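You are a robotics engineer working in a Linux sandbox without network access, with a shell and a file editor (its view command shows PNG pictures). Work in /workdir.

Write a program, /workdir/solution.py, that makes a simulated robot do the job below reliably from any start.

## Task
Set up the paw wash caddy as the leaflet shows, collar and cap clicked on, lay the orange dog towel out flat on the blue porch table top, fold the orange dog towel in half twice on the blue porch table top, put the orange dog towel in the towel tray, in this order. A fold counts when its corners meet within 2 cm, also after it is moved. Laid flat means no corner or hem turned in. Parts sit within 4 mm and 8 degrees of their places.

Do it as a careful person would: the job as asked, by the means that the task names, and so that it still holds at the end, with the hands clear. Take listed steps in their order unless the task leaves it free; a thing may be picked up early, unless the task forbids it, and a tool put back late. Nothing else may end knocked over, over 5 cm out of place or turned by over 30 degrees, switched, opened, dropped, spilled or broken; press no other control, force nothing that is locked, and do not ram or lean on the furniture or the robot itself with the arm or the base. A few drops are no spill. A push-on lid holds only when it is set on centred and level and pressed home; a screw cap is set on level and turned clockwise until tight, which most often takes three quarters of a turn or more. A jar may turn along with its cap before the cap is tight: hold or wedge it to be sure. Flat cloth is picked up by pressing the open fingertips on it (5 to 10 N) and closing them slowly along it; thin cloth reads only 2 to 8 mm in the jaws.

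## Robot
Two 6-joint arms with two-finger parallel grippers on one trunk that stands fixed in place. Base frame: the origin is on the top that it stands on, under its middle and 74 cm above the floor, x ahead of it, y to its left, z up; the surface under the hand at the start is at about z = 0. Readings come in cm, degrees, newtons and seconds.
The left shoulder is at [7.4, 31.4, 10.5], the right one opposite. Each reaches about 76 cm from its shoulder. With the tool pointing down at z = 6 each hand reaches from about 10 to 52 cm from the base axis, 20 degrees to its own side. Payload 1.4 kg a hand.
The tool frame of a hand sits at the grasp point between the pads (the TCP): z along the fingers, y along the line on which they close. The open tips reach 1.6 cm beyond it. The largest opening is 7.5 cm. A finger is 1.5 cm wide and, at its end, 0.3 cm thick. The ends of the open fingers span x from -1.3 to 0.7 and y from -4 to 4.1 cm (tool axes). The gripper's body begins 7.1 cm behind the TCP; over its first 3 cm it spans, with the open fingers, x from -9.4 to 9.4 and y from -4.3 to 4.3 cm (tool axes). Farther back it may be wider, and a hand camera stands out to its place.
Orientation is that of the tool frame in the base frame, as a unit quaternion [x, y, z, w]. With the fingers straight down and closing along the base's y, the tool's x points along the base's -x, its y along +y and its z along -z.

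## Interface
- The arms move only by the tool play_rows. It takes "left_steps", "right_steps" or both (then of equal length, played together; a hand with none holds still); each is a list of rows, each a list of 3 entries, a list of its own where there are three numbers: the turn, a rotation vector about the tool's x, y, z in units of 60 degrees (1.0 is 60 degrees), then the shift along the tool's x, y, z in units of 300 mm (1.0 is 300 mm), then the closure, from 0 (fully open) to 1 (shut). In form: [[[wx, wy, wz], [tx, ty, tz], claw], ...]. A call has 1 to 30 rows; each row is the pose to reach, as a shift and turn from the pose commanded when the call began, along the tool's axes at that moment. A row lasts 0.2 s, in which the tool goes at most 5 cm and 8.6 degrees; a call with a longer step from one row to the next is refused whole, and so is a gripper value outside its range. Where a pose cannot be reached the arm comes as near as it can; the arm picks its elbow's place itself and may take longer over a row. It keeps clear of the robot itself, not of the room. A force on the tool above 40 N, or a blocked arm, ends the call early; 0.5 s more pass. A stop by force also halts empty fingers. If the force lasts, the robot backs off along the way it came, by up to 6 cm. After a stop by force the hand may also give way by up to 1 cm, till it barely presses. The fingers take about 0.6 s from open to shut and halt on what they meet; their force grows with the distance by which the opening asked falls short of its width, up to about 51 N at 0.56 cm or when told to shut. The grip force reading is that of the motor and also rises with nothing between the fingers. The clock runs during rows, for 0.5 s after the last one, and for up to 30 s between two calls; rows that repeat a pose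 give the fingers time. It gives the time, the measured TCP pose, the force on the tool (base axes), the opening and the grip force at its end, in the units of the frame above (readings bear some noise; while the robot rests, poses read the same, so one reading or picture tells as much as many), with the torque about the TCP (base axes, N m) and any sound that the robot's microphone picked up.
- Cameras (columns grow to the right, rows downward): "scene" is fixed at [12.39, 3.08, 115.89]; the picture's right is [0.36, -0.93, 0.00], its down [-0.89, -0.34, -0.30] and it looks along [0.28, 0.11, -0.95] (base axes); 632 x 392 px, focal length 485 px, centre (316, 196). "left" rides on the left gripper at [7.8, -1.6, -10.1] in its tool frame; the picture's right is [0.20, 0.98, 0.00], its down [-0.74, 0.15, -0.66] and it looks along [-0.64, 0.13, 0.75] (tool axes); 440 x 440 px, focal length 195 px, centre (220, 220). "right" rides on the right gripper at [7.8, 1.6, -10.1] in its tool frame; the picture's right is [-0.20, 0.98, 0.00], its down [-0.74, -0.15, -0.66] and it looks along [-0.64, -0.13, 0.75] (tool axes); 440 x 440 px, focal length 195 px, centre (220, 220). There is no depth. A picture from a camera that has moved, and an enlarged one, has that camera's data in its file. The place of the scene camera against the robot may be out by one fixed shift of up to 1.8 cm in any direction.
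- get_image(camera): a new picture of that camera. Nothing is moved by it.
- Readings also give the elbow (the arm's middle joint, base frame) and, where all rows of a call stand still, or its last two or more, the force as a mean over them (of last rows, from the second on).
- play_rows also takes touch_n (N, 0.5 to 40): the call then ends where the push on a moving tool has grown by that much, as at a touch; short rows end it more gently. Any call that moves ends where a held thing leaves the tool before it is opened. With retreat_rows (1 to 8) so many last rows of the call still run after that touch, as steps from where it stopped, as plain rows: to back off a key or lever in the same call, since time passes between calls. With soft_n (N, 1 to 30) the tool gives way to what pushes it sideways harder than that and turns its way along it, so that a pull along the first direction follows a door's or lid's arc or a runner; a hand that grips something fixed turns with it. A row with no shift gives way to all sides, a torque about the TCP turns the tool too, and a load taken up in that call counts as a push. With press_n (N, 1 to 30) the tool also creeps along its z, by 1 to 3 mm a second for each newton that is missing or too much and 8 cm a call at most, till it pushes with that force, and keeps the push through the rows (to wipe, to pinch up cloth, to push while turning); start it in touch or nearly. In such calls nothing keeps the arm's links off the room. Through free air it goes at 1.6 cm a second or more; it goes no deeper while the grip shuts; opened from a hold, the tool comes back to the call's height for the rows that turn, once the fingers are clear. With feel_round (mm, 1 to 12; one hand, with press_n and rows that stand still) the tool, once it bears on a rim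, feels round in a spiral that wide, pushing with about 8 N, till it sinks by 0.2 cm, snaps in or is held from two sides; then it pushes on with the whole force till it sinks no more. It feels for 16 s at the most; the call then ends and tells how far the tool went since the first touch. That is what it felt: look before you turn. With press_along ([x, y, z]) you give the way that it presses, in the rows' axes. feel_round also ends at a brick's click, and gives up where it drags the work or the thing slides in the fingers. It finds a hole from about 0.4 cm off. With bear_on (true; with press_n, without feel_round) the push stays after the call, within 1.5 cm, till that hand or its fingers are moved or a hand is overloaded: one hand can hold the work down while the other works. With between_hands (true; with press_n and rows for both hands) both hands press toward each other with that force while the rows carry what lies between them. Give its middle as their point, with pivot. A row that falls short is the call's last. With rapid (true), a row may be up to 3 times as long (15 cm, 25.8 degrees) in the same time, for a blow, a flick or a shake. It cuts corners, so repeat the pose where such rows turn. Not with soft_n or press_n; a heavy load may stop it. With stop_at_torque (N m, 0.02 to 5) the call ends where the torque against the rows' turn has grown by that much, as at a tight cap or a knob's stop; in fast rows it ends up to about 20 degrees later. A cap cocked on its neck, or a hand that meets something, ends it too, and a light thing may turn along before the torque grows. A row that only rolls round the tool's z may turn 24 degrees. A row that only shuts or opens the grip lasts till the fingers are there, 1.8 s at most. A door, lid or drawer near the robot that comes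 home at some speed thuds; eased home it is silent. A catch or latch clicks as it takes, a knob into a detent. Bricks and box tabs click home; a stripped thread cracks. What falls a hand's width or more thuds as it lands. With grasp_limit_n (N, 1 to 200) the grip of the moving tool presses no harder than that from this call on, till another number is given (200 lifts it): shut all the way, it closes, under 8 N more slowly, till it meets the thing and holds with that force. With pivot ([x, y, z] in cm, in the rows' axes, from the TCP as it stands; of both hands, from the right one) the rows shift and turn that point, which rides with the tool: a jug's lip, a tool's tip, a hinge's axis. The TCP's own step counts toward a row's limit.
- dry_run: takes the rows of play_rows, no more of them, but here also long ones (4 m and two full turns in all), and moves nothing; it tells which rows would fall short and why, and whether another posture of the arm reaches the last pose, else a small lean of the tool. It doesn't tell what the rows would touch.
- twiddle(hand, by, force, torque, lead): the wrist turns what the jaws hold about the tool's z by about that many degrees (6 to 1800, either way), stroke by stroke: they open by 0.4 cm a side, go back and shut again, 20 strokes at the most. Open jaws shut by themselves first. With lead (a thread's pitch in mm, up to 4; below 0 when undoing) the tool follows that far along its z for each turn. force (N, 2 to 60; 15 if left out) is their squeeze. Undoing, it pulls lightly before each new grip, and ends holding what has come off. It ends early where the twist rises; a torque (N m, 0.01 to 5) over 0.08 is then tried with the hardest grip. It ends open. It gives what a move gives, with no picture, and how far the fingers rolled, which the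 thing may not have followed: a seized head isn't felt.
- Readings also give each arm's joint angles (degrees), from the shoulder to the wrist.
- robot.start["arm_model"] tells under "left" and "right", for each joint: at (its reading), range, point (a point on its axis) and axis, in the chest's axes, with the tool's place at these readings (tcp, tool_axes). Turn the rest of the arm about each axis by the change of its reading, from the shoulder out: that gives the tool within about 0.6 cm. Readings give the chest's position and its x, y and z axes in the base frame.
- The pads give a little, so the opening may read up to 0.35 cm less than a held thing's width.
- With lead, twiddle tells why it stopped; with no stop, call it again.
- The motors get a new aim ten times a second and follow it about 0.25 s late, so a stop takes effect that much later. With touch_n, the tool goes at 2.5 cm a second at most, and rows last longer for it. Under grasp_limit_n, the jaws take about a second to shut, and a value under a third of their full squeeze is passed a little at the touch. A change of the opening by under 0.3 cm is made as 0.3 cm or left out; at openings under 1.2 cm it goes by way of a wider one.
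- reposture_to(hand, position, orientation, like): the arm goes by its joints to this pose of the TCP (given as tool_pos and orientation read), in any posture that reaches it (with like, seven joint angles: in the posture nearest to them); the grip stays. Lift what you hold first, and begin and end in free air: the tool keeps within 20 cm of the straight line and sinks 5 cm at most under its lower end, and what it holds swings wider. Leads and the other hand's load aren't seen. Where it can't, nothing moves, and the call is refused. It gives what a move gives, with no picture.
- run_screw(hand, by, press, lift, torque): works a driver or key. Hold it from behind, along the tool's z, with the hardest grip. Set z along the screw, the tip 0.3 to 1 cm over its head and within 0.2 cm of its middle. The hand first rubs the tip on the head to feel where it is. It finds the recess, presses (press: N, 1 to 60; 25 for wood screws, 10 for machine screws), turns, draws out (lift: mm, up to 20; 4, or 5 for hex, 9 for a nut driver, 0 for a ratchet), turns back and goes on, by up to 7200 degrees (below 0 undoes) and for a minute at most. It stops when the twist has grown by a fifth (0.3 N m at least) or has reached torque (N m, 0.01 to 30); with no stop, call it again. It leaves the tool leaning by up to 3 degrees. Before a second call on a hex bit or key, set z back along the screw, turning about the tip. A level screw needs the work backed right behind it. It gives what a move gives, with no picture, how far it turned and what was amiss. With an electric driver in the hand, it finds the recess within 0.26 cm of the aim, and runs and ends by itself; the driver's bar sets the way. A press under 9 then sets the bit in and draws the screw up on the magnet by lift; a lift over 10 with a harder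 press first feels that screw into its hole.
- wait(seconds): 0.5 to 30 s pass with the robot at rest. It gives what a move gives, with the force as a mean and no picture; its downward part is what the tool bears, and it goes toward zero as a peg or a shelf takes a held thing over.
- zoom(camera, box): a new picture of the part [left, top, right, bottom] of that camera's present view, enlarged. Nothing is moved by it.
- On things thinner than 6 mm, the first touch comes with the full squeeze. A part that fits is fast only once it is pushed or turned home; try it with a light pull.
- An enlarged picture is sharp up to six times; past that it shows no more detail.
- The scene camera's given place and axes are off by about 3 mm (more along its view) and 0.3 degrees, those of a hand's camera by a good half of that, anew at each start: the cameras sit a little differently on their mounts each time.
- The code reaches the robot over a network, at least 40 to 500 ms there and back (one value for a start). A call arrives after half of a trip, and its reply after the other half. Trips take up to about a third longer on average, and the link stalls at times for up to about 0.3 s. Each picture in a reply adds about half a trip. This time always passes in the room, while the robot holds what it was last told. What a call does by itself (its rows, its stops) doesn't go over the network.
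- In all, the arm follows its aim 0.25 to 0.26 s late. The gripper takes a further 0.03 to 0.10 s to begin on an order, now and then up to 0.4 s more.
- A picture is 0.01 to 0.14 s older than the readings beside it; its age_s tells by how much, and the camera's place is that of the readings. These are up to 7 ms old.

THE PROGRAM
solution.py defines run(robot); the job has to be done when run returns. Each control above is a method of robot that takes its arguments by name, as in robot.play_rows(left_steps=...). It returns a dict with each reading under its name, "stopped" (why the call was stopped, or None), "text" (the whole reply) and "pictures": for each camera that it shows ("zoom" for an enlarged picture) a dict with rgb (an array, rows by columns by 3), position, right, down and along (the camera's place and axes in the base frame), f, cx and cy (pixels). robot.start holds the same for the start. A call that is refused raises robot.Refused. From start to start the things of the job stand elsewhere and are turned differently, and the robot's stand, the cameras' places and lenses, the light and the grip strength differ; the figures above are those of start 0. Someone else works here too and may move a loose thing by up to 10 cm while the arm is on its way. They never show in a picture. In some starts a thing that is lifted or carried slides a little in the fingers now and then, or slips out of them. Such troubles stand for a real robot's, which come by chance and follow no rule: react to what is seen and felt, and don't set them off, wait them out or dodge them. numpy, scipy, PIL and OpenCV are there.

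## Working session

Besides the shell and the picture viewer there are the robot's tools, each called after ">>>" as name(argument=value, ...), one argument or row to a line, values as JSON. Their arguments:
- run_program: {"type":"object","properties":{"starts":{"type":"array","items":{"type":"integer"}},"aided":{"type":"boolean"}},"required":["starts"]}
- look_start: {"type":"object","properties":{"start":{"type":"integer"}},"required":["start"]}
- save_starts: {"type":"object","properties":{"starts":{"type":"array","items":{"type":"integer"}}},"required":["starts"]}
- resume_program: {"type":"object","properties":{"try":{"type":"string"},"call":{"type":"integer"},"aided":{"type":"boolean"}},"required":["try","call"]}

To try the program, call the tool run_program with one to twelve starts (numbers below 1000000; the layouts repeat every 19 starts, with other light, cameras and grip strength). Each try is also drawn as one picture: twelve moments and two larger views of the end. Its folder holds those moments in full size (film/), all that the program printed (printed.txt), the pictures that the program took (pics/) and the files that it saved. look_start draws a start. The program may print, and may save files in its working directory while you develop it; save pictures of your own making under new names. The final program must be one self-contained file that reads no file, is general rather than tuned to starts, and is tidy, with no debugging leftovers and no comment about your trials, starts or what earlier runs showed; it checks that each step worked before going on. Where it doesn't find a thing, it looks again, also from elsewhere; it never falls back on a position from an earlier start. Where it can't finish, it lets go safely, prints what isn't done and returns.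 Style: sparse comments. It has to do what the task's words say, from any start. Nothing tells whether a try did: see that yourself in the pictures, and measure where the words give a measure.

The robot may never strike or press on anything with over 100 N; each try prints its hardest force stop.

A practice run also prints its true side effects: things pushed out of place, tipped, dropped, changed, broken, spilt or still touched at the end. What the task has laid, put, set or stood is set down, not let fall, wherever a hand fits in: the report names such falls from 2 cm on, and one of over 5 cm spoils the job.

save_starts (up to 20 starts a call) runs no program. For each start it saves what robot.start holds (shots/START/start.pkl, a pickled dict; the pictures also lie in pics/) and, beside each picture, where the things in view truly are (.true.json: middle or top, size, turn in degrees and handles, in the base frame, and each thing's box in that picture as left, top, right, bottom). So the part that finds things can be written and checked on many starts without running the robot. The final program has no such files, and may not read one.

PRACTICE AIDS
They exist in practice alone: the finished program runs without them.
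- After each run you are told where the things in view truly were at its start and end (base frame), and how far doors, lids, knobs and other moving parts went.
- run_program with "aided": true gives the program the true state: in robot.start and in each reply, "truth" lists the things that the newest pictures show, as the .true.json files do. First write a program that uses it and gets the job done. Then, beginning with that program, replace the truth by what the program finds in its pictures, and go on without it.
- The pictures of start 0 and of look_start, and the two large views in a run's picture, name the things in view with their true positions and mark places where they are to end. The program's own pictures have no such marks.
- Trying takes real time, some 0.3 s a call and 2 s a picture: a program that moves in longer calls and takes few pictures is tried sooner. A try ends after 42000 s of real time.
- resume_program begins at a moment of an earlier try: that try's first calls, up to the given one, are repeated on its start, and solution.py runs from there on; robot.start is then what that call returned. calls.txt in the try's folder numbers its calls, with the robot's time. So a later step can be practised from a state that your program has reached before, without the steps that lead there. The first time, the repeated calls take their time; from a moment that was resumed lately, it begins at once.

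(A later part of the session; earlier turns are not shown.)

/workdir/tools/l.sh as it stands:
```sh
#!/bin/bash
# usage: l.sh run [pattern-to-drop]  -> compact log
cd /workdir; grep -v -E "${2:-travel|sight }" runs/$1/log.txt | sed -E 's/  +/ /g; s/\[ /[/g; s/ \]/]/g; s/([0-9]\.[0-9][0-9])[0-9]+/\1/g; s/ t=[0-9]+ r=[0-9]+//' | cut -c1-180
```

>>> run_program(
  starts=[38,41,42,43,44,45,46,47],
  aided=true,
)

```text
start 38: the program ran to its end; ended at 725 s after 479 calls; force stops 0; side effects: none; picture: runs/038_start38/film.png
truly, at the start (base frame, cm): paw washer middle [33.2, 16.3, 4.1], turned -171.0 degrees; paw soap middle [40.1, 14.3, 5.0], turned -91.0 degrees; paw balm stick middle [25.1, 26.0, 3.8], turned -87.0 degrees; mud brush middle [35.9, 61.5, 3.5], turned -83.0 degrees; bristle liner middle [35.2, 34.5, 4.5], turned 108.0 degrees; splash collar middle [41.6, 52.7, 1.4], turned 80.0 degrees; balm cap middle [37.3, 44.9, 1.1], turned -124.0 degrees; orange dog towel middle [43.2, -6.3, 2.2], its own corners [[46.9, -9.4, 0.3], [55.0, -4.7, 0.3], [47.7, -6.1, 3.4], [32.2, -20.8, 0.3]], 28% lying open; blue porch table top top [57.5, 0.0, 0.0], turned -180.0 degrees; tray top [40.0, -35.0, 0.4], turned -90.0 degrees; towel tray middle [40.0, -35.0, 1.5], turned -90.0 degrees; paw wash caddy middle [50.0, 29.5, 1.5], turned -90.0 degrees
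truly, at the end (base frame, cm): paw washer middle [53.4, 32.8, 4.6], turned -139.0 degrees; paw soap middle [54.4, 25.3, 5.5], turned -73.0 degrees; paw balm stick middle [46.4, 25.0, 4.3], turned -94.0 degrees; mud brush middle [45.7, 32.6, 4.0], turned -125.0 degrees; bristle liner middle [53.5, 32.8, 5.4], turned 103.0 degrees; splash collar middle [53.4, 32.8, 8.9], turned 53.0 degrees; balm cap middle [46.4, 25.0, 7.5], turned -156.0 degrees; orange dog towel middle [40.8, -32.9, 2.6], its own corners [[32.6, -40.2, 0.7], [32.2, -39.2, 1.4], [45.2, -25.4, 4.4], [34.2, -38.7, 0.7]], 21% lying open; blue porch table top top [57.5, 0.0, 0.0], turned -180.0 degrees; paw wash caddy middle [50.3, 29.5, 1.5], turned -89.0 degrees; towel tray middle [40.0, -35.0, 1.5], turned -90.0 degrees

start 41: the program ran to its end; ended at 701 s after 471 calls; force stops 0; side effects: pw towel on the floor; picture: runs/038_start41/film.png
truly, at the start (base frame, cm): paw washer middle [35.2, 34.6, 4.1], turned 52.0 degrees; paw soap middle [30.8, 25.4, 5.0], turned -177.0 degrees; paw balm stick middle [34.9, 18.6, 3.8], turned -42.0 degrees; mud brush middle [26.9, 38.0, 3.5], turned 85.0 degrees; bristle liner middle [37.3, 10.0, 4.5], turned -123.0 degrees; splash collar middle [43.3, 43.8, 1.4], turned 8.0 degrees; balm cap middle [27.6, 30.7, 1.1], turned -114.0 degrees; orange dog towel middle [45.0, -1.4, 2.2], its own corners [[47.9, -4.6, 0.3], [57.4, 1.2, 0.3], [49.7, -1.9, 4.3], [31.8, -15.3, 1.2]], 28% lying open; blue porch table top top [57.5, 0.0, 0.0], turned -180.0 degrees; tray top [40.0, -35.0, 0.4], turned -90.0 degrees; towel tray middle [40.0, -35.0, 1.5], turned -90.0 degrees; paw wash caddy middle [50.0, 29.5, 1.5], turned -90.0 degrees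; leaflet middle [74.1, 29.0, 13.3], turned -87.0 degrees
truly, at the end (base frame, cm): paw washer middle [53.2, 32.9, 4.6], turned 51.0 degrees; paw soap middle [54.2, 25.2, 5.5], turned -172.0 degrees; paw balm stick middle [46.0, 25.1, 4.3], turned -27.0 degrees; mud brush middle [45.4, 32.9, 4.0], turned 57.0 degrees; bristle liner middle [53.2, 32.9, 5.4], turned -89.0 degrees; splash collar middle [53.2, 32.9, 8.9], turned -9.0 degrees; balm cap middle [46.0, 25.1, 7.5], turned -120.0 degrees; orange dog towel middle [17.0, -16.2, -71.9], its own corners [[28.6, -13.6, -73.6], [18.3, -19.1, -73.7], [12.6, -23.8, -73.0], [4.7, -15.8, -73.7]], 24% lying open; blue porch table top top [57.5, 0.0, 0.0], turned -180.0 degrees; tray top [40.0, -35.0, 0.4], turned -90.0 degrees; towel tray middle [40.0, -35.0, 1.5], turned -90.0 degrees; paw wash caddy middle [50.1, 29.5, 1.5], turned -90.0 degrees
Spreading the towel goes on after this: the right hand cannot reach [ 17. -20.  31.]
Stopped: the towel was not found
Not done: laying the towel flat, the first fold, the second fold, putting the towel in the tray

start 42: the program ran to its end; ended at 687 s after 445 calls; force stops 0; side effects: none; picture: runs/038_start42/film.png
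truly, at the start (base frame, cm): paw washer middle [32.0, 25.2, 4.1], turned -89.0 degrees; paw soap middle [32.0, 7.6, 5.0], turned -179.0 degrees; paw balm stick middle [43.2, 9.4, 3.8], turned -41.0 degrees; mud brush middle [32.2, 38.1, 3.5], turned -168.0 degrees; bristle liner middle [34.8, 32.0, 4.5], turned 176.0 degrees; splash collar middle [45.3, 48.6, 1.4], turned -81.0 degrees; balm cap middle [38.2, 41.3, 1.1], turned 52.0 degrees; orange dog towel middle [47.0, 2.2, 2.3], its own corners [[51.4, -0.2, 0.3], [57.6, 9.7, 0.3], [50.7, 2.9, 4.2], [37.4, -12.6, 2.9]], 27% lying open; blue porch table top top [57.5, 0.0, 0.0], turned -180.0 degrees; tray top [40.0, -35.0, 0.4], turned -90.0 degrees; towel tray middle [40.0, -35.0, 1.5], turned -90.0 degrees; paw wash caddy middle [50.0, 29.5, 1.5], turned -90.0 degrees; leaflet middle [72.4, 21.9, 13.3], turned -89.0 degrees
truly, at the end (base frame, cm): paw washer middle [53.1, 32.8, 4.6], turned -124.0 degrees; paw soap middle [54.1, 25.2, 5.5], turned -143.0 degrees; paw balm stick middle [46.1, 25.1, 4.3], turned 41.0 degrees; mud brush middle [45.4, 32.8, 4.0], turned 178.0 degrees; bristle liner middle [53.3, 32.7, 5.4], turned 176.0 degrees; splash collar middle [53.1, 32.8, 8.9], turned -103.0 degrees; balm cap middle [46.1, 25.1, 7.5], turned 26.0 degrees; orange dog towel middle [41.4, -34.9, 2.3], its own corners [[31.7, -38.5, 3.3], [45.3, -38.3, 2.6], [28.4, -38.5, 1.7], [30.2, -39.0, 0.7]], 23% lying open; blue porch table top top [57.5, 0.0, 0.0], turned -180.0 degrees; tray top [40.0, -35.0, 0.4], turned -90.0 degrees; paw wash caddy middle [50.0, 29.5, 1.5], turned -90.0 degrees; towel tray middle [40.0, -35.0, 1.5], turned -90.0 degrees; leaflet middle [72.4, 21.9, 13.3], turned -89.0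 degrees

start 43: the program ran to its end; ended at 599 s after 413 calls; force stops 0; side effects: none; picture: runs/038_start43/film.png
truly, at the start (base frame, cm): paw washer middle [45.1, 16.4, 4.1], turned 170.0 degrees; paw soap middle [25.8, 9.4, 5.0], turned -90.0 degrees; paw balm stick middle [34.1, 25.6, 3.8], turned -173.0 degrees; mud brush middle [22.5, 56.5, 3.5], turned 172.0 degrees; bristle liner middle [36.5, 13.9, 4.5], turned 174.0 degrees; splash collar middle [41.2, 45.6, 1.4], turned -108.0 degrees; balm cap middle [27.9, 33.3, 1.1], turned 99.0 degrees; orange dog towel middle [41.3, 0.7, 2.2], its own corners [[44.5, -2.1, 0.6], [53.6, 2.4, 0.3], [45.4, -0.1, 3.0], [29.4, -13.2, 1.2]], 28% lying open; blue porch table top top [52.5, 0.0, 0.0], turned -180.0 degrees; tray top [35.0, -35.0, 0.4], turned -90.0 degrees; paw wash caddy middle [45.0, 29.5, 1.5], turned -90.0 degrees; towel tray middle [35.0, -35.0, 1.5], turned -90.0 degrees; leaflet middle [69.8, 22.8, 13.3], turned -75.0 degrees
truly, at the end (base frame, cm): paw washer middle [48.1, 32.8, 4.6], turned -168.0 degrees; paw soap middle [48.8, 25.3, 5.5], turned -50.0 degrees; paw balm stick middle [40.9, 25.0, 4.3], turned 172.0 degrees; mud brush middle [40.1, 32.8, 4.0], turned 120.0 degrees; bristle liner middle [48.1, 32.9, 5.4], turned -153.0 degrees; splash collar middle [48.1, 32.8, 8.9], turned -129.0 degrees; balm cap middle [40.9, 25.0, 7.5], turned 82.0 degrees; orange dog towel middle [21.2, 3.9, 1.1], its own corners [[15.3, 9.8, 3.8], [11.3, 25.6, -1.0], [32.7, -6.1, 0.3], [19.5, -19.7, 0.3]], 44% lying open; blue porch table top top [52.5, 0.0, 0.0], turned -180.0 degrees; tray top [35.0, -35.0, 0.4], turned -90.0 degrees; towel tray middle [35.0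, -35.0, 1.5], turned -90.0 degrees; paw wash caddy middle [45.0, 29.5, 1.5], turned -90.0 degrees
Spreading the towel goes on after this: the left hand cannot reach [18. 22. 26.]
Spreading the towel goes on after this: the right hand cannot reach [ 14. -17.  28.]
Spreading the towel goes on after this: a hand was stopped: out of reach
Stopped: the left hand cannot reach [13. 25. 11.]
Not done: laying the towel flat, the first fold, the second fold, putting the towel in the tray

start 44: the program ran to its end; ended at 648 s after 368 calls; force stops 0; side effects: pw towel on the floor; picture: runs/038_start44/film.png
truly, at the start (base frame, cm): paw washer middle [28.8, 6.8, 4.1], turned 82.0 degrees; paw soap middle [32.3, 22.9, 5.0], turned -176.0 degrees; paw balm stick middle [28.1, 36.0, 3.8], turned -41.0 degrees; mud brush middle [37.9, 56.8, 3.5], turned 138.0 degrees; bristle liner middle [44.8, 17.1, 4.5], turned 93.0 degrees; splash collar middle [31.0, 44.6, 1.4], turned -93.0 degrees; balm cap middle [44.1, 45.2, 1.1], turned 156.0 degrees; orange dog towel middle [43.7, -0.2, 2.2], its own corners [[48.7, -1.5, 0.3], [53.8, 6.9, 0.3], [49.3, 1.4, 2.0], [39.4, -17.4, 0.4]], 28% lying open; blue porch table top top [57.5, 0.0, 0.0], turned -180.0 degrees; tray top [40.0, -35.0, 0.4], turned -90.0 degrees; towel tray middle [40.0, -35.0, 1.5], turned -90.0 degrees; paw wash caddy middle [50.0, 29.5, 1.5], turned -90.0 degrees
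truly, at the end (base frame, cm): paw washer middle [53.1, 32.9, 4.6], turned 132.0 degrees; paw soap middle [54.1, 25.2, 5.5], turned -166.0 degrees; paw balm stick middle [46.1, 25.1, 4.3], turned -63.0 degrees; mud brush middle [45.4, 32.8, 4.0], turned 103.0 degrees; bristle liner middle [53.2, 33.0, 5.4], turned 105.0 degrees; splash collar middle [53.1, 32.9, 8.9], turned -119.0 degrees; balm cap middle [46.1, 25.1, 7.5], turned 128.0 degrees; orange dog towel middle [17.2, -21.4, -71.3], its own corners [[17.2, -29.2, -71.8], [24.3, -16.8, -73.7], [26.2, -25.6, -71.5], [2.7, -22.4, -72.0]], 20% lying open; blue porch table top top [57.5, 0.0, 0.0], turned -180.0 degrees; tray top [40.0, -35.0, 0.4], turned -90.0 degrees; towel tray middle [40.0, -35.0, 1.5], turned -90.0 degrees; paw wash caddy middle [50.0, 29.5, 1.5], turned -90.0 degrees
Spreading the towel goes on after this: the right hand cannot reach [ 18. -21.  31.]
Stopped: the towel was not found
Not done: laying the towel flat, the first fold, the second fold, putting the towel in the tray

start 45: the program ran to its end; ended at 764 s after 463 calls; force stops 0; side effects: none; picture: runs/038_start45/film.png
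truly, at the start (base frame, cm): paw washer middle [37.5, 13.5, 4.1], turned -61.0 degrees; paw soap middle [29.3, 29.3, 5.0], turned -107.0 degrees; paw balm stick middle [23.2, 35.7, 3.8], turned -153.0 degrees; mud brush middle [51.0, 46.2, 3.5], turned 173.0 degrees; bristle liner middle [29.8, 17.1, 4.5], turned -91.0 degrees; splash collar middle [29.0, 43.2, 1.4], turned 119.0 degrees; balm cap middle [36.3, 27.1, 1.1], turned 67.0 degrees; orange dog towel middle [39.3, 2.3, 2.3], its own corners [[41.1, -0.6, 0.3], [51.2, 4.8, 0.3], [43.4, 2.4, 4.2], [28.6, -11.6, 1.8]], 26% lying open; blue porch table top top [57.5, 0.0, 0.0], turned -180.0 degrees; tray top [40.0, -35.0, 0.4], turned -90.0 degrees; towel tray middle [40.0, -35.0, 1.5], turned -90.0 degrees; paw wash caddy middle [50.0, 29.5, 1.5], turned -90.0 degrees
truly, at the end (base frame, cm): paw washer middle [53.0, 32.7, 4.6], turned 10.0 degrees; paw soap middle [54.2, 25.1, 5.5], turned -121.0 degrees; paw balm stick middle [45.9, 25.2, 4.3], turned 162.0 degrees; mud brush middle [45.2, 32.8, 4.0], turned 158.0 degrees; bristle liner middle [52.9, 32.6, 5.4], turned -59.0 degrees; splash collar middle [53.0, 32.7, 8.9], turned 92.0 degrees; balm cap middle [45.9, 25.2, 7.5], turned 65.0 degrees; orange dog towel middle [40.4, -34.6, 2.4], its own corners [[31.7, -40.6, 2.7], [31.4, -40.3, 0.9], [32.5, -41.0, 1.0], [38.4, -32.1, 0.7]], 22% lying open; blue porch table top top [57.5, 0.0, 0.0], turned -180.0 degrees; tray top [40.0, -35.0, 0.4], turned -90.0 degrees; paw wash caddy middle [50.0, 29.5, 1.5], turned -90.0 degrees; towel tray middle [40.0, -35.0, 1.5], turned -90.0 degrees
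Spreading the towel goes on after this: the fingers missed the towel

start 46: the program ran to its end; ended at 953 s after 606 calls; force stops 0; side effects: pw towel on the floor; picture: runs/038_start46/film.png
truly, at the start (base frame, cm): paw washer middle [29.6, 36.6, 4.1], turned 116.0 degrees; paw soap middle [26.7, 13.5, 5.0], turned -80.0 degrees; paw balm stick middle [53.1, 17.7, 3.8], turned 39.0 degrees; mud brush middle [54.9, 43.9, 3.5], turned 88.0 degrees; bristle liner middle [32.2, 25.1, 4.5], turned 146.0 degrees; splash collar middle [46.8, 47.0, 1.4], turned -30.0 degrees; balm cap middle [34.8, 51.2, 1.1], turned 0.0 degrees; orange dog towel middle [40.7, -4.8, 2.3], its own corners [[45.6, -6.3, 0.3], [50.5, 3.1, 0.3], [45.6, -3.2, 4.6], [35.5, -21.3, 1.9]], 26% lying open; blue porch table top top [57.5, 0.0, 0.0], turned -180.0 degrees; tray top [40.0, -35.0, 0.4], turned -90.0 degrees; towel tray middle [40.0, -35.0, 1.5], turned -90.0 degrees; paw wash caddy middle [50.0, 29.5, 1.5], turned -90.0 degrees
truly, at the end (base frame, cm): paw washer middle [53.1, 32.9, 4.6], turned 103.0 degrees; paw soap middle [53.9, 25.3, 5.5], turned -47.0 degrees; paw balm stick middle [45.9, 25.2, 4.3], turned 98.0 degrees; mud brush middle [45.3, 32.9, 4.0], turned 77.0 degrees; bristle liner middle [53.2, 32.9, 5.4], turned 160.0 degrees; splash collar middle [53.1, 32.9, 8.9], turned -19.0 degrees; balm cap middle [45.9, 25.2, 7.5], turned -44.0 degrees; orange dog towel middle [17.3, -19.4, -71.9], its own corners [[16.6, -19.8, -73.7], [26.8, -6.2, -73.7], [13.1, -10.8, -71.9], [10.0, -36.7, -73.2]], 32% lying open; blue porch table top top [57.5, 0.0, 0.0], turned -180.0 degrees; tray top [40.0, -35.0, 0.4], turned -90.0 degrees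; paw wash caddy middle [50.0, 29.5, 1.5], turned -90.0 degrees; towel tray middle [40.0, -35.0, 1.5], turned -90.0 degrees
Spreading the towel goes on after this: the fingers missed the towel
Spreading the towel goes on after this: the towel slipped out of the fingers
Spreading the towel goes on after this: the right hand cannot reach [ 18. -21.  31.]
Spreading the towel goes on after this: a hand was stopped: out of reach
Spreading the towel goes on after this: a hand was stopped: out of reach
Spreading the towel goes on after this: a hand was stopped: out of reach
Spreading the towel goes on after this: a hand was stopped: out of reach
Spreading the towel goes on after this: a hand was stopped: out of reach
Spreading the towel goes on after this: a hand was stopped: out of reach
Spreading the towel goes on after this: a hand was stopped: out of reach
Spreading the towel goes on after this: a hand was stopped: out of reach
Spreading the towel goes on after this: a hand was stopped: out of reach
Spreading the towel goes on after this: a hand was stopped: out of reach
Spreading the towel goes on after this: a hand was stopped: out of reach
Spreading the towel goes on after this: a hand was stopped: out of reach
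Spreading the towel goes on after this: a hand was stopped: out of reach
Stopped: the towel does not lie flat
Not done: laying the towel flat, the first fold, the second fold, putting the towel in the tray

start 47: the program ran to its end; ended at 961 s after 642 calls; force stops 0; side effects: none; picture: runs/038_start47/film.png
truly, at the start (base frame, cm): paw washer middle [26.9, 17.6, 4.1], turned 14.0 degrees; paw soap middle [30.8, 28.3, 5.0], turned -26.0 degrees; paw balm stick middle [27.2, 35.5, 3.8], turned -86.0 degrees; mud brush middle [35.9, 49.8, 3.5], turned 65.0 degrees; bristle liner middle [33.9, 37.1, 4.5], turned 29.0 degrees; splash collar middle [41.3, 14.7, 1.4], turned -109.0 degrees; balm cap middle [36.0, 55.3, 1.1], turned 32.0 degrees; orange dog towel middle [45.0, -5.2, 2.2], its own corners [[49.2, -7.7, 0.3], [55.3, 0.5, 0.3], [50.0, -4.5, 4.6], [37.1, -21.6, 1.5]], 28% lying open; blue porch table top top [57.5, 0.0, 0.0], turned -180.0 degrees; tray top [40.0, -35.0, 0.4], turned -90.0 degrees; towel tray middle [40.0, -35.0, 1.5], turned -90.0 degrees; paw wash caddy middle [50.0, 29.5, 1.5], turned -90.0 degrees
truly, at the end (base frame, cm): paw washer middle [53.3, 33.0, 4.6], turned 47.0 degrees; paw soap middle [54.4, 25.3, 5.5], turned -28.0 degrees; paw balm stick middle [46.1, 25.0, 4.3], turned -111.0 degrees; mud brush middle [45.6, 32.7, 4.0], turned 35.0 degrees; bristle liner middle [53.4, 33.0, 5.4], turned 9.0 degrees; splash collar middle [53.3, 33.0, 8.9], turned -82.0 degrees; balm cap middle [46.1, 25.0, 7.5], turned -15.0 degrees; orange dog towel middle [39.8, -33.2, 2.3], its own corners [[31.8, -38.8, 0.7], [31.5, -40.3, 1.2], [30.1, -38.9, 2.0], [31.7, -39.4, 3.3]], 22% lying open;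 blue porch table top top [57.5, 0.0, 0.0], turned -180.0 degrees; tray top [40.0, -35.0, 0.4], turned -90.0 degrees; paw wash caddy middle [50.2, 29.5, 1.5], turned -89.0 degrees; towel tray middle [40.0, -35.0, 1.5], turned -90.0 degrees
Spreading the towel goes on after this: a hand was stopped: out of reach
```

```bash
cd /workdir; for s in 38 45 42 47; do echo == $s; tools/l.sh 038_start$s | sed -n '/edge /,$p' | grep -E "towel|TOWEL|A-B|pair|flat\?|folded|FAILED|grip|stowed|holds" ; done
```

```text
== 38
[313] TOWEL flat [[46.9, -9.4, 0.3], [55.0, -4.7, 0.3], [47.7, -6.1, 3.4], [32.2, -20.8, 0.3]] top 6.3
[316] towel [[46.9, -9.4, 0.3], [55.0, -4.7, 0.3], [47.7, -6.1, 3.4], [32.2, -20.8, 0.3]] open 0.28 top 6.3
[316] pair 4.1 [54.1 3.1 0.] [33.85 -20.45 0.] 31.05 toward
[323] grip 0.61 0.44
[335] towel [[44.4, 7.2, 0.3], [25.2, 26.6, 0.3], [42.4, -3.1, 0.3], [21.8, -20.5, 0.5]] open 0.62 top 2.3
[335] pair 5.4 [26.95 26.95 0.] [23.5 -20.15 0.] 47.22 toward
[342] grip 0.48 0.41
[352] towel [[43.9, 11.0, 0.3], [23.1, 28.5, 0.5], [44.1, -2.5, 0.3], [23.0, -20.0, 0.5]] open 0.63 top 3.0
[352] pair 5.1 [45.7 -2.15 0.] [24.7 28.9 0.] 37.48 outward
[359] grip 0.44 0.41
[369] towel [[37.1, 18.9, 0.3], [46.3, 19.9, 2.1], [50.6, -20.0, 0.3], [23.2, -18.4, 0.5]] open 0.81 top 3.3
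[369] pair 5.8 [52.45 -19.4 0.] [49.3 20.2 0.] 39.72 outward
[376] grip 0.65 0.44
[385] towel [[29.1, 16.5, 0.3], [51.6, 17.2, 1.1], [50.7, -20.9, 0.3], [23.8, -21.9, 0.5]] open 0.93 top 2.2
[385] pair 5.5 [52.3 -20.6 0.] [53.35 17.8 0.] 38.41 outward
[392] grip 0.48 0.48
[401] towel [[22.1, 18.5, 0.3], [49.1, 18.3, 0.3], [50.3, -21.1, 0.3], [23.5, -22.7, 0.5]] open 0.97 top 1.6
[401] flat? [[23.8, 18.9], [51.0, 18.7], [51.9, -21.1], [25.2, -22.5]] [-0.52 -0.18 -1.57 0.05] 0.22 0.92 0.99
[412] grip 0.24 0.31
[412] holds [2.27 2.21] [2.22 2.35]
[414] TOWEL shut [[23.9, 18.4, 0.2], [48.6, 19.2, 0.3], [49.6, -21.6, 0.3], [24.4, -23.0, 0.4]] top 2.6
[426] TOWEL down [[36.6, 18.6, 1.1], [39.1, 19.7, 0.3], [40.3, -21.2, 0.3], [38.9, -21.4, 1.7]] top 2.1
[432] towel [[37.6, 19.0, 1.8], [37.8, 20.1, 0.3], [41.0, -21.0, 0.3], [39.6, -21.9, 1.8]] open 0.52 top 2.5
[433] TOWEL half [[37.6, 19.0, 1.8], [37.8, 20.1, 0.3], [41.0, -21.0, 0.3], [39.6, -21.9, 1.8]] top 2.5
[433] A-B [-0.2 -1.1] D-C [-1.4 -0.9]
[433] folded? [[26.8, 19.3], [39.1, 20.4], [42.5, -21.9], [28.8, -22.0]] [-0.1 -1.27 1.02 0.08] 1.01
[441] grip 0.44
[441] holds [2.49 4.98]
[442] TOWEL shut [[37.8, 18.5, 1.6], [37.1, 19.1, 1.4], [41.1, -20.9, 0.3], [39.7, -21.7, 1.8]] top 2.4
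[444] TOWEL drag [[37.3, 35.4, 3.9], [36.7, 35.7, 3.7], [41.2, -4.6, 0.3], [39.9, -5.4, 1.8]] top 4.3
[449] TOWEL down [[41.1, -5.3, 3.2], [40.4, -4.5, 3.6], [41.1, -5.1, 0.3], [40.0, -6.0, 1.1]] top 4.7
[455] towel [[41.9, -6.0, 1.7], [41.3, -5.1, 2.3], [41.2, -5.0, 0.3], [40.2, -5.9, 1.0]] open 0.27 top 4.4
[456] TOWEL quarter [[41.9, -6.0, 1.7], [41.3, -5.1, 2.3], [41.2, -5.0, 0.3], [40.2, -5.9, 1.0]] top 4.4
[456] A-B [0.6 -0.9] D-C [-1. -0.9] B-C [0.1 -0.1] A-D [1.7 -0.1] max 1.7
[456] folded? [[27.8, 14.2], [41.4, 15.4], [43.3, -5.5], [28.9, -6.0]] [-0.43 -0.05 0.36 0.79] 1.06
[464] TOWEL shut [[41.8, -4.3, 1.7], [41.2, -3.3, 2.4], [41.0, -4.3, 0.3], [40.2, -5.2, 1.1]] top 5.1
[465] TOWEL hang [[40.0, -4.1, 8.4], [39.6, -3.4, 9.4], [42.0, -3.8, 0.3], [39.5, -2.5, 6.5]] top 15.6
[469] TOWEL down [[34.6, -41.9, 0.7], [33.4, -41.0, 1.7], [45.0, -24.9, 4.7], [35.0, -39.6, 0.7]] top 5.8
[478] towel [[32.6, -40.2, 0.7], [32.2, -39.2, 1.4], [45.2, -25.4, 4.4], [34.2, -38.7, 0.7]] open 0.21 top 6.5
[478] stowed? 0.96 260.75 [[32.0, -25.3], [55.3, -24.5], [55.8, -38.8], [32.5, -39.7]]
[479] TOWEL tray [[32.6, -40.2, 0.7], [32.2, -39.2, 1.4], [45.2, -25.4, 4.4], [34.2, -38.7, 0.7]] top 6.5
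[479] A-B [0.4 -1.] D-C [-11. -13.3] B-C [-13. -13.8] A-D [-1.6 -1.5] max 19.44
== 45
[316] TOWEL flat [[41.1, -0.6, 0.3], [51.2, 4.8, 0.3], [43.4, 2.4, 4.2], [28.6, -11.6, 1.8]] top 6.9
[319] towel [[41.1, -0.6, 0.3], [51.2, 4.8, 0.3], [43.4, 2.4, 4.2], [28.6, -11.6, 1.8]] open 0.26 top 6.9
[319] pair 3.7 [51.25 5.65 0.] [28.75 -10.7 0.] 27.81 toward
[326] grip 0.55 0.68
[338] towel [[42.4, 8.1, 0.3], [25.0, 15.1, 1.1], [22.1, 0.6, 2.2], [28.5, -19.2, 1.2]] open 0.43 top 5.0
[338] pair 4.8 [28.45 -18.65 0.] [19.3 17.8 0.] 37.58 toward
[345] grip 0.46 0.4
[356] towel [[49.6, 7.7, 0.3], [29.1, 25.6, 0.3], [32.0, -4.1, 0.3], [21.3, -22.3, 0.3]] open 0.74 top 2.5
[356] pair 7.5 [49.6 8.65 0.] [21.55 -21.5 0.] 41.18 outward
[363] grip 0.0 0.39
[365] FAILED the fingers missed the towel
[368] towel [[50.3, 7.4, 0.3], [30.4, 25.7, 0.3], [31.9, -4.4, 0.3], [21.6, -22.4, 0.4]] open 0.76 top 2.5
[368] pair 6.7 [50.2 8.2 0.] [21.7 -21.5 0.] 41.16 outward
[375] grip 0.33 0.38
[384] towel [[49.8, 19.8, 0.5], [23.3, 20.2, 0.3], [22.6, -21.2, 0.3], [49.2, -21.4, 0.4]] open 1.0 top 1.1
[384] flat? [[23.5, 20.9], [49.9, 20.9], [49.4, -20.7], [23.0, -20.6]] [-0.89 -0.85 0.12 0.15] 0.26 0.54 1.00
[395] grip 0.38 0.3
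[395] holds [2.28 2.48] [2.18 2.24]
[397] TOWEL shut [[50.1, 19.7, 0.6], [25.3, 19.8, 1.6], [24.6, -21.4, 0.7], [49.4, -21.4, 0.4]] top 1.6
[410] TOWEL down [[40.0, 19.9, 0.7], [38.1, 18.4, 2.6], [38.9, -22.3, 1.6], [40.2, -21.6, 0.5]] top 2.6
[416] towel [[40.0, 19.9, 0.6], [39.6, 18.7, 1.5], [38.5, -22.3, 1.2], [39.1, -21.5, 0.5]] open 0.52 top 1.7
[417] TOWEL half [[40.0, 19.9, 0.6], [39.6, 18.7, 1.5], [38.5, -22.3, 1.2], [39.1, -21.5, 0.5]] top 1.7
[417] A-B [0.4 1.2] D-C [0.6 0.8]
[417] folded? [[26.3, 20.3], [39.8, 20.6], [39.1, -21.8], [25.9, -20.7]] [-0.36 -0.11 1.05 -0.48] 1.01
[425] grip 0.43
[425] holds [2.64 5.07]
[426] TOWEL shut [[40.1, 19.2, 0.5], [40.3, 17.9, 1.3], [38.8, -21.8, 1.2], [39.4, -21.1, 0.5]] top 1.9
[428] TOWEL drag [[40.6, 36.2, 1.7], [40.4, 35.7, 2.3], [40.6, -5.6, 1.2], [41.1, -4.9, 0.5]] top 3.3
[433] TOWEL down [[38.7, -3.6, 4.5], [39.6, -4.9, 2.6], [40.6, -5.7, 1.3], [41.1, -5.0, 0.6]] top 4.5
[439] towel [[39.6, -4.3, 3.1], [39.9, -5.3, 1.6], [40.7, -5.7, 1.1], [41.2, -5.0, 0.5]] open 0.28 top 3.3
[440] TOWEL quarter [[39.6, -4.3, 3.1], [39.9, -5.3, 1.6], [40.7, -5.7, 1.1], [41.2, -5.0, 0.5]] top 3.3
[440] A-B [-0.3 1.] D-C [0.5 0.7] B-C [-0.8 0.4] A-D [-1.6 0.7] max 1.78
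[440] folded? [[27.4, 15.8], [41.1, 16.2], [40.9, -4.7], [26.8, -4.3]] [-0.52 0.05 0.23 0.45] 1.02
[448] TOWEL shut [[39.8, -3.3, 2.1], [39.7, -4.4, 1.6], [40.6, -4.9, 1.2], [41.0, -4.2, 0.5]] top 4.3
[449] TOWEL hang [[38.8, -2.5, 9.1], [38.0, -2.7, 7.1], [38.6, -2.3, 5.0], [36.0, 1.7, 0.8]] top 15.4
[453] TOWEL down [[32.9, -39.8, 2.1], [31.8, -39.8, 1.3], [32.3, -40.8, 0.9], [38.2, -32.2, 0.6]] top 5.7
[462] towel [[31.7, -40.6, 2.7], [31.4, -40.3, 0.9], [32.5, -41.0, 1.0], [38.4, -32.1, 0.7]] open 0.22 top 5.7
[462] stowed? 1.0 250.58 [[31.1, -25.3], [50.7, -27.8], [48.8, -42.7], [29.2, -40.2]]
[463] TOWEL tray [[31.7, -40.6, 2.7], [31.4, -40.3, 0.9], [32.5, -41.0, 1.0], [38.4, -32.1, 0.7]] top 5.7
[463] A-B [0.3 -0.3] D-C [5.9 8.9] B-C [-1.1 0.7] A-D [-6.7 -8.5] max 10.82
== 42
[310] TOWEL flat [[51.4, -0.2, 0.3], [57.6, 9.7, 0.3], [50.6, 2.9, 4.2], [37.4, -12.6, 2.9]] top 6.5
[313] towel [[51.4, -0.2, 0.3], [57.6, 9.7, 0.3], [50.6, 2.9, 4.2], [37.4, -12.6, 2.9]] open 0.27 top 6.5
[313] pair 3.5 [57.4 8.65 0.] [38.05 -12.2 0.] 28.44 toward
[320] grip 0.94 0.8
[331] towel [[38.8, 11.7, 0.3], [25.4, 17.4, 2.2], [30.7, 2.0, 1.9], [24.9, -21.2, 1.9]] open 0.4 top 5.2
[331] pair 4.8 [25.15 -20.9 0.] [18.85 17.35 0.] 38.76 toward
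[338] grip 0.53 0.42
[351] towel [[47.9, 14.8, 0.3], [26.1, 30.7, 0.3], [36.6, -3.6, 0.9], [26.2, -19.0, 0.3]] open 0.68 top 3.0
[351] pair 6.8 [26.5 -18.65 0.] [47.65 14.95 0.] 39.70 outward
[358] grip 0.4 0.4
[367] towel [[49.6, 18.2, 0.3], [22.6, 19.4, 0.4], [23.5, -22.0, 0.4], [49.3, -21.5, 0.5]] open 0.97 top 1.0
[367] flat? [[22.5, 19.5], [49.6, 18.9], [49.6, -21.4], [23.5, -21.9]] [-1.23 -0.23 -1.06 -0.] 0.38 1.19 0.97
[378] grip 0.4 0.27
[378] holds [2.23 2.21] [2.06 2.21]
[380] TOWEL shut [[49.4, 18.5, 0.3], [23.9, 19.4, 0.7], [24.8, -22.1, 0.2], [49.3, -21.5, 0.5]] top 2.1
[392] TOWEL down [[38.4, 18.4, 0.3], [37.2, 16.7, 1.8], [37.3, -23.8, 1.0], [39.2, -22.9, 0.5]] top 3.2
[398] towel [[38.2, 18.3, 0.3], [38.7, 16.7, 1.3], [39.1, -23.4, 1.0], [39.4, -22.9, 0.6]] open 0.51 top 2.0
[399] TOWEL half [[38.2, 18.3, 0.3], [38.7, 16.7, 1.3], [39.1, -23.4, 1.0], [39.4, -22.9, 0.6]] top 2.0
[399] A-B [-0.5 1.6] D-C [0.3 0.5]
[399] folded? [[25.4, 17.7], [38.5, 18.3], [39.2, -23.0], [25.9, -23.0]] [-0.65 -0.5 -0.07 -0.34] 0.99
[407] grip 0.21
[407] holds [2.57 4.97]
[408] TOWEL shut [[37.8, 16.8, 0.3], [38.7, 16.1, 1.8], [39.1, -23.4, 1.0], [39.4, -22.9, 0.6]] top 2.6
[410] TOWEL drag [[37.1, 36.2, 1.2], [38.5, 34.9, 2.2], [39.7, -5.7, 1.0], [39.9, -5.2, 0.6]] top 3.3
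[415] TOWEL down [[37.8, -3.8, 1.7], [34.9, 10.7, 2.0], [40.0, -5.8, 1.1], [40.1, -5.3, 0.6]] top 4.9
[421] towel [[38.2, -3.2, 1.6], [34.9, 11.2, 2.0], [40.0, -5.8, 1.1], [40.1, -5.3, 0.7]] open 0.26 top 4.7
[422] TOWEL quarter [[38.2, -3.2, 1.6], [34.9, 11.2, 2.0], [40.0, -5.8, 1.1], [40.1, -5.3, 0.7]] top 4.7
[422] A-B [3.3 -14.4] D-C [0.1 0.5] B-C [-5.1 17.] A-D [-1.9 2.1] max 17.75
[422] folded? [[25.1, 15.1], [39.0, 15.2], [40.0, -5.2], [26.7, -5.9]] [0.42 0.24 -0.27 -0.36] 1.00
[430] TOWEL shut [[36.8, -2.5, 1.8], [34.9, 9.4, 2.0], [39.3, -4.7, 1.5], [39.4, -4.5, 0.7]] top 5.7
[431] TOWEL hang [[36.5, -1.8, 11.2], [35.2, 9.7, 14.1], [37.2, -3.5, 7.5], [35.8, -3.0, 4.6]] top 17.4
[435] TOWEL down [[32.9, -38.2, 2.6], [45.0, -37.6, 2.8], [30.0, -39.4, 1.8], [32.0, -38.7, 0.7]] top 6.3
[444] towel [[31.7, -38.5, 3.3], [45.3, -38.3, 2.6], [28.4, -38.5, 1.7], [30.2, -39.0, 0.7]] open 0.23 top 5.0
[444] stowed? 1.0 274.05 [[31.4, -24.4], [53.1, -29.0], [49.9, -43.7], [28.3, -39.1]]
[445] TOWEL tray [[31.7, -38.5, 3.3], [45.3, -38.3, 2.6], [28.4, -38.5, 1.7], [30.2, -39.0, 0.7]] top 5.0
[445] A-B [-13.6 -0.2] D-C [1.8 -0.5] B-C [16.9 0.2] A-D [1.5 0.5] max 16.9
== 47
[359] TOWEL flat [[49.2, -7.7, 0.3], [55.3, 0.5, 0.3], [50.0, -4.5, 4.6], [37.1, -21.6, 1.5]] top 6.1
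[362] towel [[49.2, -7.7, 0.3], [55.3, 0.5, 0.3], [50.0, -4.5, 4.6], [37.1, -21.6, 1.5]] open 0.28 top 6.1
[362] pair 3.5 [38.2 -21.5 0.] [51.25 4.3 0.] 28.91 toward
[369] grip 1.16 0.61
[381] towel [[38.5, 11.2, 0.3], [27.2, 19.2, 0.3], [38.5, -6.1, 0.3], [24.9, -19.8, 0.8]] open 0.44 top 4.3
[381] pair 5.2 [25.9 -19.25 0.] [27.85 19.6 0.] 38.89 toward
[388] grip 0.65 0.48
[389] FAILED a hand was stopped: out of reach
[400] towel [[50.5, -9.4, 0.8], [33.6, -8.8, 0.3], [37.5, -17.5, 0.7], [26.1, -18.5, 0.8]] open 0.29 top 5.7
[400] pair 4.2 [56.05 -11.45 0.] [23.8 -14.45 0.] 32.38 None
[400] pair 3.4 [56.05 -11.45 0.] [27.7 -9.35 0.] 28.42 None
[400] pair 3.4 [56.05 -11.45 0.] [26.65 -18.05 0.] 30.13 None
[400] pair 3.1 [44.95 -23.45 0.] [23.8 -14.45 0.] 22.98 None
[400] pair 2.6 [44.95 -23.45 0.] [27.7 -9.35 0.] 22.27 None
[400] pair 2.4 [44.95 -23.45 0.] [56.05 -11.45 0.] 16.34 None
[400] pair 2.1 [44.95 -23.45 0.] [26.65 -18.05 0.] 19.08 None
[406] grip 0.44
[414] towel [[54.0, 0.0, 0.3], [47.3, 6.6, 0.3], [31.2, -3.5, 0.3], [19.7, -16.0, 0.3]] open 0.35 top 6.6
[414] pair 5.4 [54.55 0.55 0.] [20.35 -15.5 0.] 37.77 toward
[421] grip 0.37 0.41
[431] towel [[20.4, 19.2, 1.0], [47.8, 17.4, 0.3], [41.3, -23.9, 0.3], [26.6, -20.3, 1.1]] open 0.84 top 3.4
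[431] pair 7.6 [42.1 -23.3 0.] [48.55 17.65 0.] 41.45 outward
[438] grip 0.41 0.34
[447] towel [[22.6, 19.7, 0.3], [49.5, 18.9, 0.3], [48.8, -22.4, 0.3], [22.6, -21.7, 0.3]] open 0.99 top 1.3
[447] flat? [[23.4, 20.1], [50.1, 19.2], [49.6, -22.0], [23.3, -21.4]] [-0.99 -0.55 -0.22 0.12] 0.21 0.65 1.00
[458] grip 0.41 0.27
[458] holds [2.34 2.59] [2.27 2.43]
[460] TOWEL shut [[24.5, 19.6, 0.6], [49.5, 18.9, 0.5], [49.1, -22.3, 0.3], [24.7, -21.8, 1.7]] top 1.7
[473] TOWEL down [[37.2, 17.2, 2.1], [40.5, 18.5, 0.4], [40.9, -22.7, 0.6], [39.2, -23.5, 2.1]] top 3.4
[480] towel [[41.4, 16.9, 1.8], [40.5, 18.5, 0.7], [40.0, -22.9, 0.5], [38.8, -23.8, 1.3]] open 0.51 top 2.4
[481] TOWEL half [[41.4, 16.9, 1.8], [40.5, 18.5, 0.7], [40.0, -22.9, 0.5], [38.8, -23.8, 1.3]] top 2.4
[481] A-B [0.9 -1.6] D-C [-1.2 -0.9]
[481] folded? [[29.0, 19.0], [42.4, 19.0], [40.7, -23.5], [27.0, -22.7]] [0.3 -0.2 1.16 0.12] 1.01
[489] grip 0.34
[489] holds [2.68 4.95]
[490] TOWEL shut [[42.3, 15.1, 2.1], [41.3, 16.4, 1.2], [40.1, -22.8, 0.5], [38.9, -23.7, 1.3]] top 3.2
[492] TOWEL drag [[42.4, 32.7, 3.4], [42.2, 35.6, 2.7], [42.8, -4.5, 0.5], [41.7, -5.3, 1.4]] top 3.4
[497] TOWEL down [[40.2, -5.1, 1.8], [39.5, -3.9, 2.9], [42.9, -4.6, 0.6], [41.8, -5.4, 1.6]] top 4.3
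[503] towel [[40.4, -5.0, 1.5], [39.4, -4.5, 2.2], [43.0, -4.5, 0.6], [42.0, -5.3, 1.5]] open 0.28 top 3.6
[504] TOWEL quarter [[40.4, -5.0, 1.5], [39.4, -4.5, 2.2], [43.0, -4.5, 0.6], [42.0, -5.3, 1.5]] top 3.6
[504] A-B [1. -0.5] D-C [-1. -0.8] B-C [-3.6 0.] A-D [-1.6 0.3] max 3.6
[504] folded? [[29.7, 16.3], [43.1, 16.1], [43.6, -4.7], [28.2, -4.3]] [0. -0.22 0.12 1.76] 1.04
[507] towel [[40.4, -5.0, 1.5], [39.4, -4.5, 2.2], [43.0, -4.5, 0.6], [42.0, -5.3, 1.5]] open 0.28 top 3.6
[507] folded? [[29.7, 16.3], [43.5, 16.1], [43.8, -4.9], [28.1, -4.6]] [-20.42 0.11 -20.38 2.04] 0.53
[510] towel [[40.4, -5.0, 1.5], [39.4, -4.5, 2.2], [43.0, -4.5, 0.6], [42.0, -5.3, 1.5]] open 0.28 top 3.6
[510] flat? [[29.7, 16.3], [43.6, 16.1], [44.0, -5.1], [28.1, -4.7]] [-13.4 -11.46 -20.36 -20.24] 1.68 1.38 0.27
[510] pair 3.2 [42.85 -5. 0.] [29.95 16.15 0.] 24.77 toward
[517] grip 0.48 0.41
[526] towel [[21.2, -12.2, 0.8], [21.1, -11.6, 1.5], [49.6, 1.7, 0.3], [41.4, 11.3, 0.3]] open 0.43 top 4.1
[526] pair 6.0 [45.4 18.4 0.] [21.7 -11.75 0.] 38.34 toward
[533] grip 0.44 0.41
[549] towel [[41.9, -12.4, 0.5], [24.4, -20.0, 0.6], [38.1, 17.6, 0.3], [30.6, 27.3, 0.3]] open 0.59 top 3.0
[549] pair 7.9 [42.55 -12.05 0.] [31.45 27.55 0.] 41.12 outward
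[556] grip 0.44 0.37
[565] towel [[49.2, -21.0, 0.3], [22.8, -21.8, 0.4], [23.4, 19.6, 1.1], [49.5, 18.7, 0.3]] open 0.96 top 1.1
[565] flat? [[23.9, 20.0], [50.5, 19.1], [49.8, -20.7], [23.7, -21.4]] [-1.12 -0.74 -1.56 0.01] 0.27 0.69 0.98
[575] grip 0.31 0.24
[575] holds [2.28 2.43] [2.22 2.21]
[577] TOWEL shut [[49.6, -20.9, 0.3], [25.2, -22.2, 1.8], [25.3, 19.8, 0.4], [49.7, 18.8, 0.3]] top 2.0
[589] TOWEL down [[39.7, -20.7, 0.3], [37.5, -22.0, 2.2], [37.1, 18.7, 1.5], [38.6, 19.4, 0.5]] top 2.6
[595] towel [[39.5, -20.9, 0.4], [38.9, -22.1, 1.2], [38.9, 18.6, 1.8], [38.6, 19.8, 0.3]] open 0.51 top 2.0
[596] TOWEL half [[39.5, -20.9, 0.4], [38.9, -22.1, 1.2], [38.9, 18.6, 1.8], [38.6, 19.8, 0.3]] top 2.0
[596] A-B [0.6 1.2] D-C [-0.3 1.2]
[596] folded? [[26.4, 19.7], [39.5, 20.2], [39.9, -21.7], [26.6, -21.7]] [0.06 -0.46 0.54 -0.32] 1.01
[604] grip 0.44
[604] holds [2.59 4.96]
[605] TOWEL shut [[39.5, -20.9, 0.4], [38.9, -22.1, 1.2], [39.6, 17.5, 0.9], [38.5, 18.5, 0.4]] top 2.2
[607] TOWEL drag [[41.2, -4.2, 0.4], [40.6, -5.3, 1.2], [39.2, 35.5, 2.8], [38.2, 36.2, 2.3]] top 3.9
[612] TOWEL down [[41.2, -4.2, 0.3], [40.6, -5.4, 1.1], [39.1, -4.0, 3.0], [38.5, -2.4, 3.5]] top 4.4
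[618] towel [[41.3, -4.2, 0.3], [40.7, -5.4, 1.0], [39.3, -5.3, 1.8], [39.1, -3.7, 3.6]] open 0.27 top 3.6
[619] TOWEL quarter [[41.3, -4.2, 0.3], [40.7, -5.4, 1.0], [39.3, -5.3, 1.8], [39.1, -3.7, 3.6]] top 3.6
[619] A-B [0.6 1.2] D-C [-0.2 1.6] B-C [1.4 -0.1] A-D [2.2 -0.5] max 2.33
[619] folded? [[26.9, 15.4], [40.6, 16.2], [41.4, -4.7], [27.0, -4.8]] [-0.47 0.02 0.13 0.77] 1.00
[627] TOWEL shut [[41.0, -3.5, 0.3], [40.6, -4.6, 1.0], [39.4, -4.8, 1.8], [39.3, -3.3, 3.0]] top 4.6
[628] TOWEL hang [[36.3, -3.9, 4.2], [37.7, -4.4, 5.7], [37.6, -4.8, 8.0], [38.6, -3.4, 10.3]] top 14.5
[632] TOWEL down [[31.6, -39.2, 0.7], [31.3, -40.6, 1.2], [30.1, -39.3, 2.0], [31.6, -39.5, 3.2]] top 5.4
[641] towel [[31.8, -38.8, 0.7], [31.5, -40.3, 1.2], [30.1, -38.9, 2.0], [31.7, -39.4, 3.3]] open 0.22 top 5.1
[641] stowed? 1.0 242.12 [[30.2, -25.5], [50.0, -24.8], [50.5, -39.7], [30.7, -40.4]]
[642] TOWEL tray [[31.8, -38.8, 0.7], [31.5, -40.3, 1.2], [30.1, -38.9, 2.0], [31.7, -39.4, 3.3]] top 5.1
[642] A-B [0.3 1.5] D-C [1.6 -0.5] B-C [1.4 -1.4] A-D [0.1 0.6] max 1.98
```

```bash
cd /workdir && for s in 38 45 42 47; do tools/l.sh 038_start$s | sed -n '/TOWEL quarter/,$p' | grep -E "\] (pressed|shut|moved)" | tail -4; done; tools/l.sh 037_start2 | grep -E "\] (pressed|shut)" | tail -3; F=""; for s in 38 45 47; do F="$F $(ls runs/038_start$s/d*towel_quarter* | tail -1) $(ls runs/038_start$s/d*shut_right* | tail -1) $(ls runs/038_start$s/d*towel_hang* | tail -1) $(ls runs/038_start$s/d*towel_tray* | tail -1)"; done; cat tools/mont.py; python3 tools/mont.py v/a.png 4 0.7 $F
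```

```text
[457] moved? tray 0.99
[461] pressed [-0.22 -0.18 1.27] 9.7
[462] shut [-0.17 -0.1 1.17] 1.16 11.7
[469] pressed [-0.41 -0.04 2.64] 10.3 1.12
[441] moved? tray 1.0
[445] pressed [-0.27 -0.13 1.48] 8.4
[446] shut [-0.23 -0.07 1.53] 1.29 9.7
[453] pressed [-0.16 -0.12 2.99] 11.7 1.11
[423] moved? tray 0.98
[427] pressed [-0.14 0.06 1.03] 8.5
[428] shut [-0.72 -0.16 0.98] 1.36 8.3
[435] pressed [0.08 -0.1 2.36] 8.2 1.24
[620] moved? tray 1.0
[624] pressed [-0.29 0.11 1.46] 9.9
[625] shut [-0.16 0.14 1.52] 1.63 13.8
[632] pressed [-0.22 0.09 2.82] 9.4 1.39
[458] pressed [-0.24 0.04 1.32] 9.3
[459] shut [-0.16 0.05 1.29] 1.46 8.8
[469] pressed [0.27 -0.09 2.25] 6.2 1.4
import sys, numpy as np
from PIL import Image, ImageDraw
def mont(files, out, cols=3, scale=1.0, labels=None):
    ims=[Image.open(f).convert('RGB') if isinstance(f,str) else Image.fromarray(f) for f in files]
    ims=[i.resize((int(i.width*scale),int(i.height*scale)),Image.LANCZOS) for i in ims]
    w=max(i.width for i in ims);h=max(i.height for i in ims)
    rows=(len(ims)+cols-1)//cols
    M=Image.new('RGB',(w*cols,h*rows))
    for k,i in enumerate(ims):
        M.paste(i,((k%cols)*w,(k//cols)*h))
        t=labels[k] if labels else (files[k][-40:] if isinstance(files[k],str) else str(k))
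        ImageDraw.Draw(M).text(((k%cols)*w+3,(k//cols)*h+3),t,fill=(255,255,0),stroke_width=1,stroke_fill=(0,0,0))
    M.save(out)
if __name__=='__main__':
    mont(sys.argv[4:],sys.argv[1],int(sys.argv[2]),float(sys.argv[3]))ls: cannot access 'runs/038_start38/d*towel_hang*': No such file or directory
ls: cannot access 'runs/038_start45/d*towel_hang*': No such file or directory
ls: cannot access 'runs/038_start47/d*towel_hang*': No such file or directory
```

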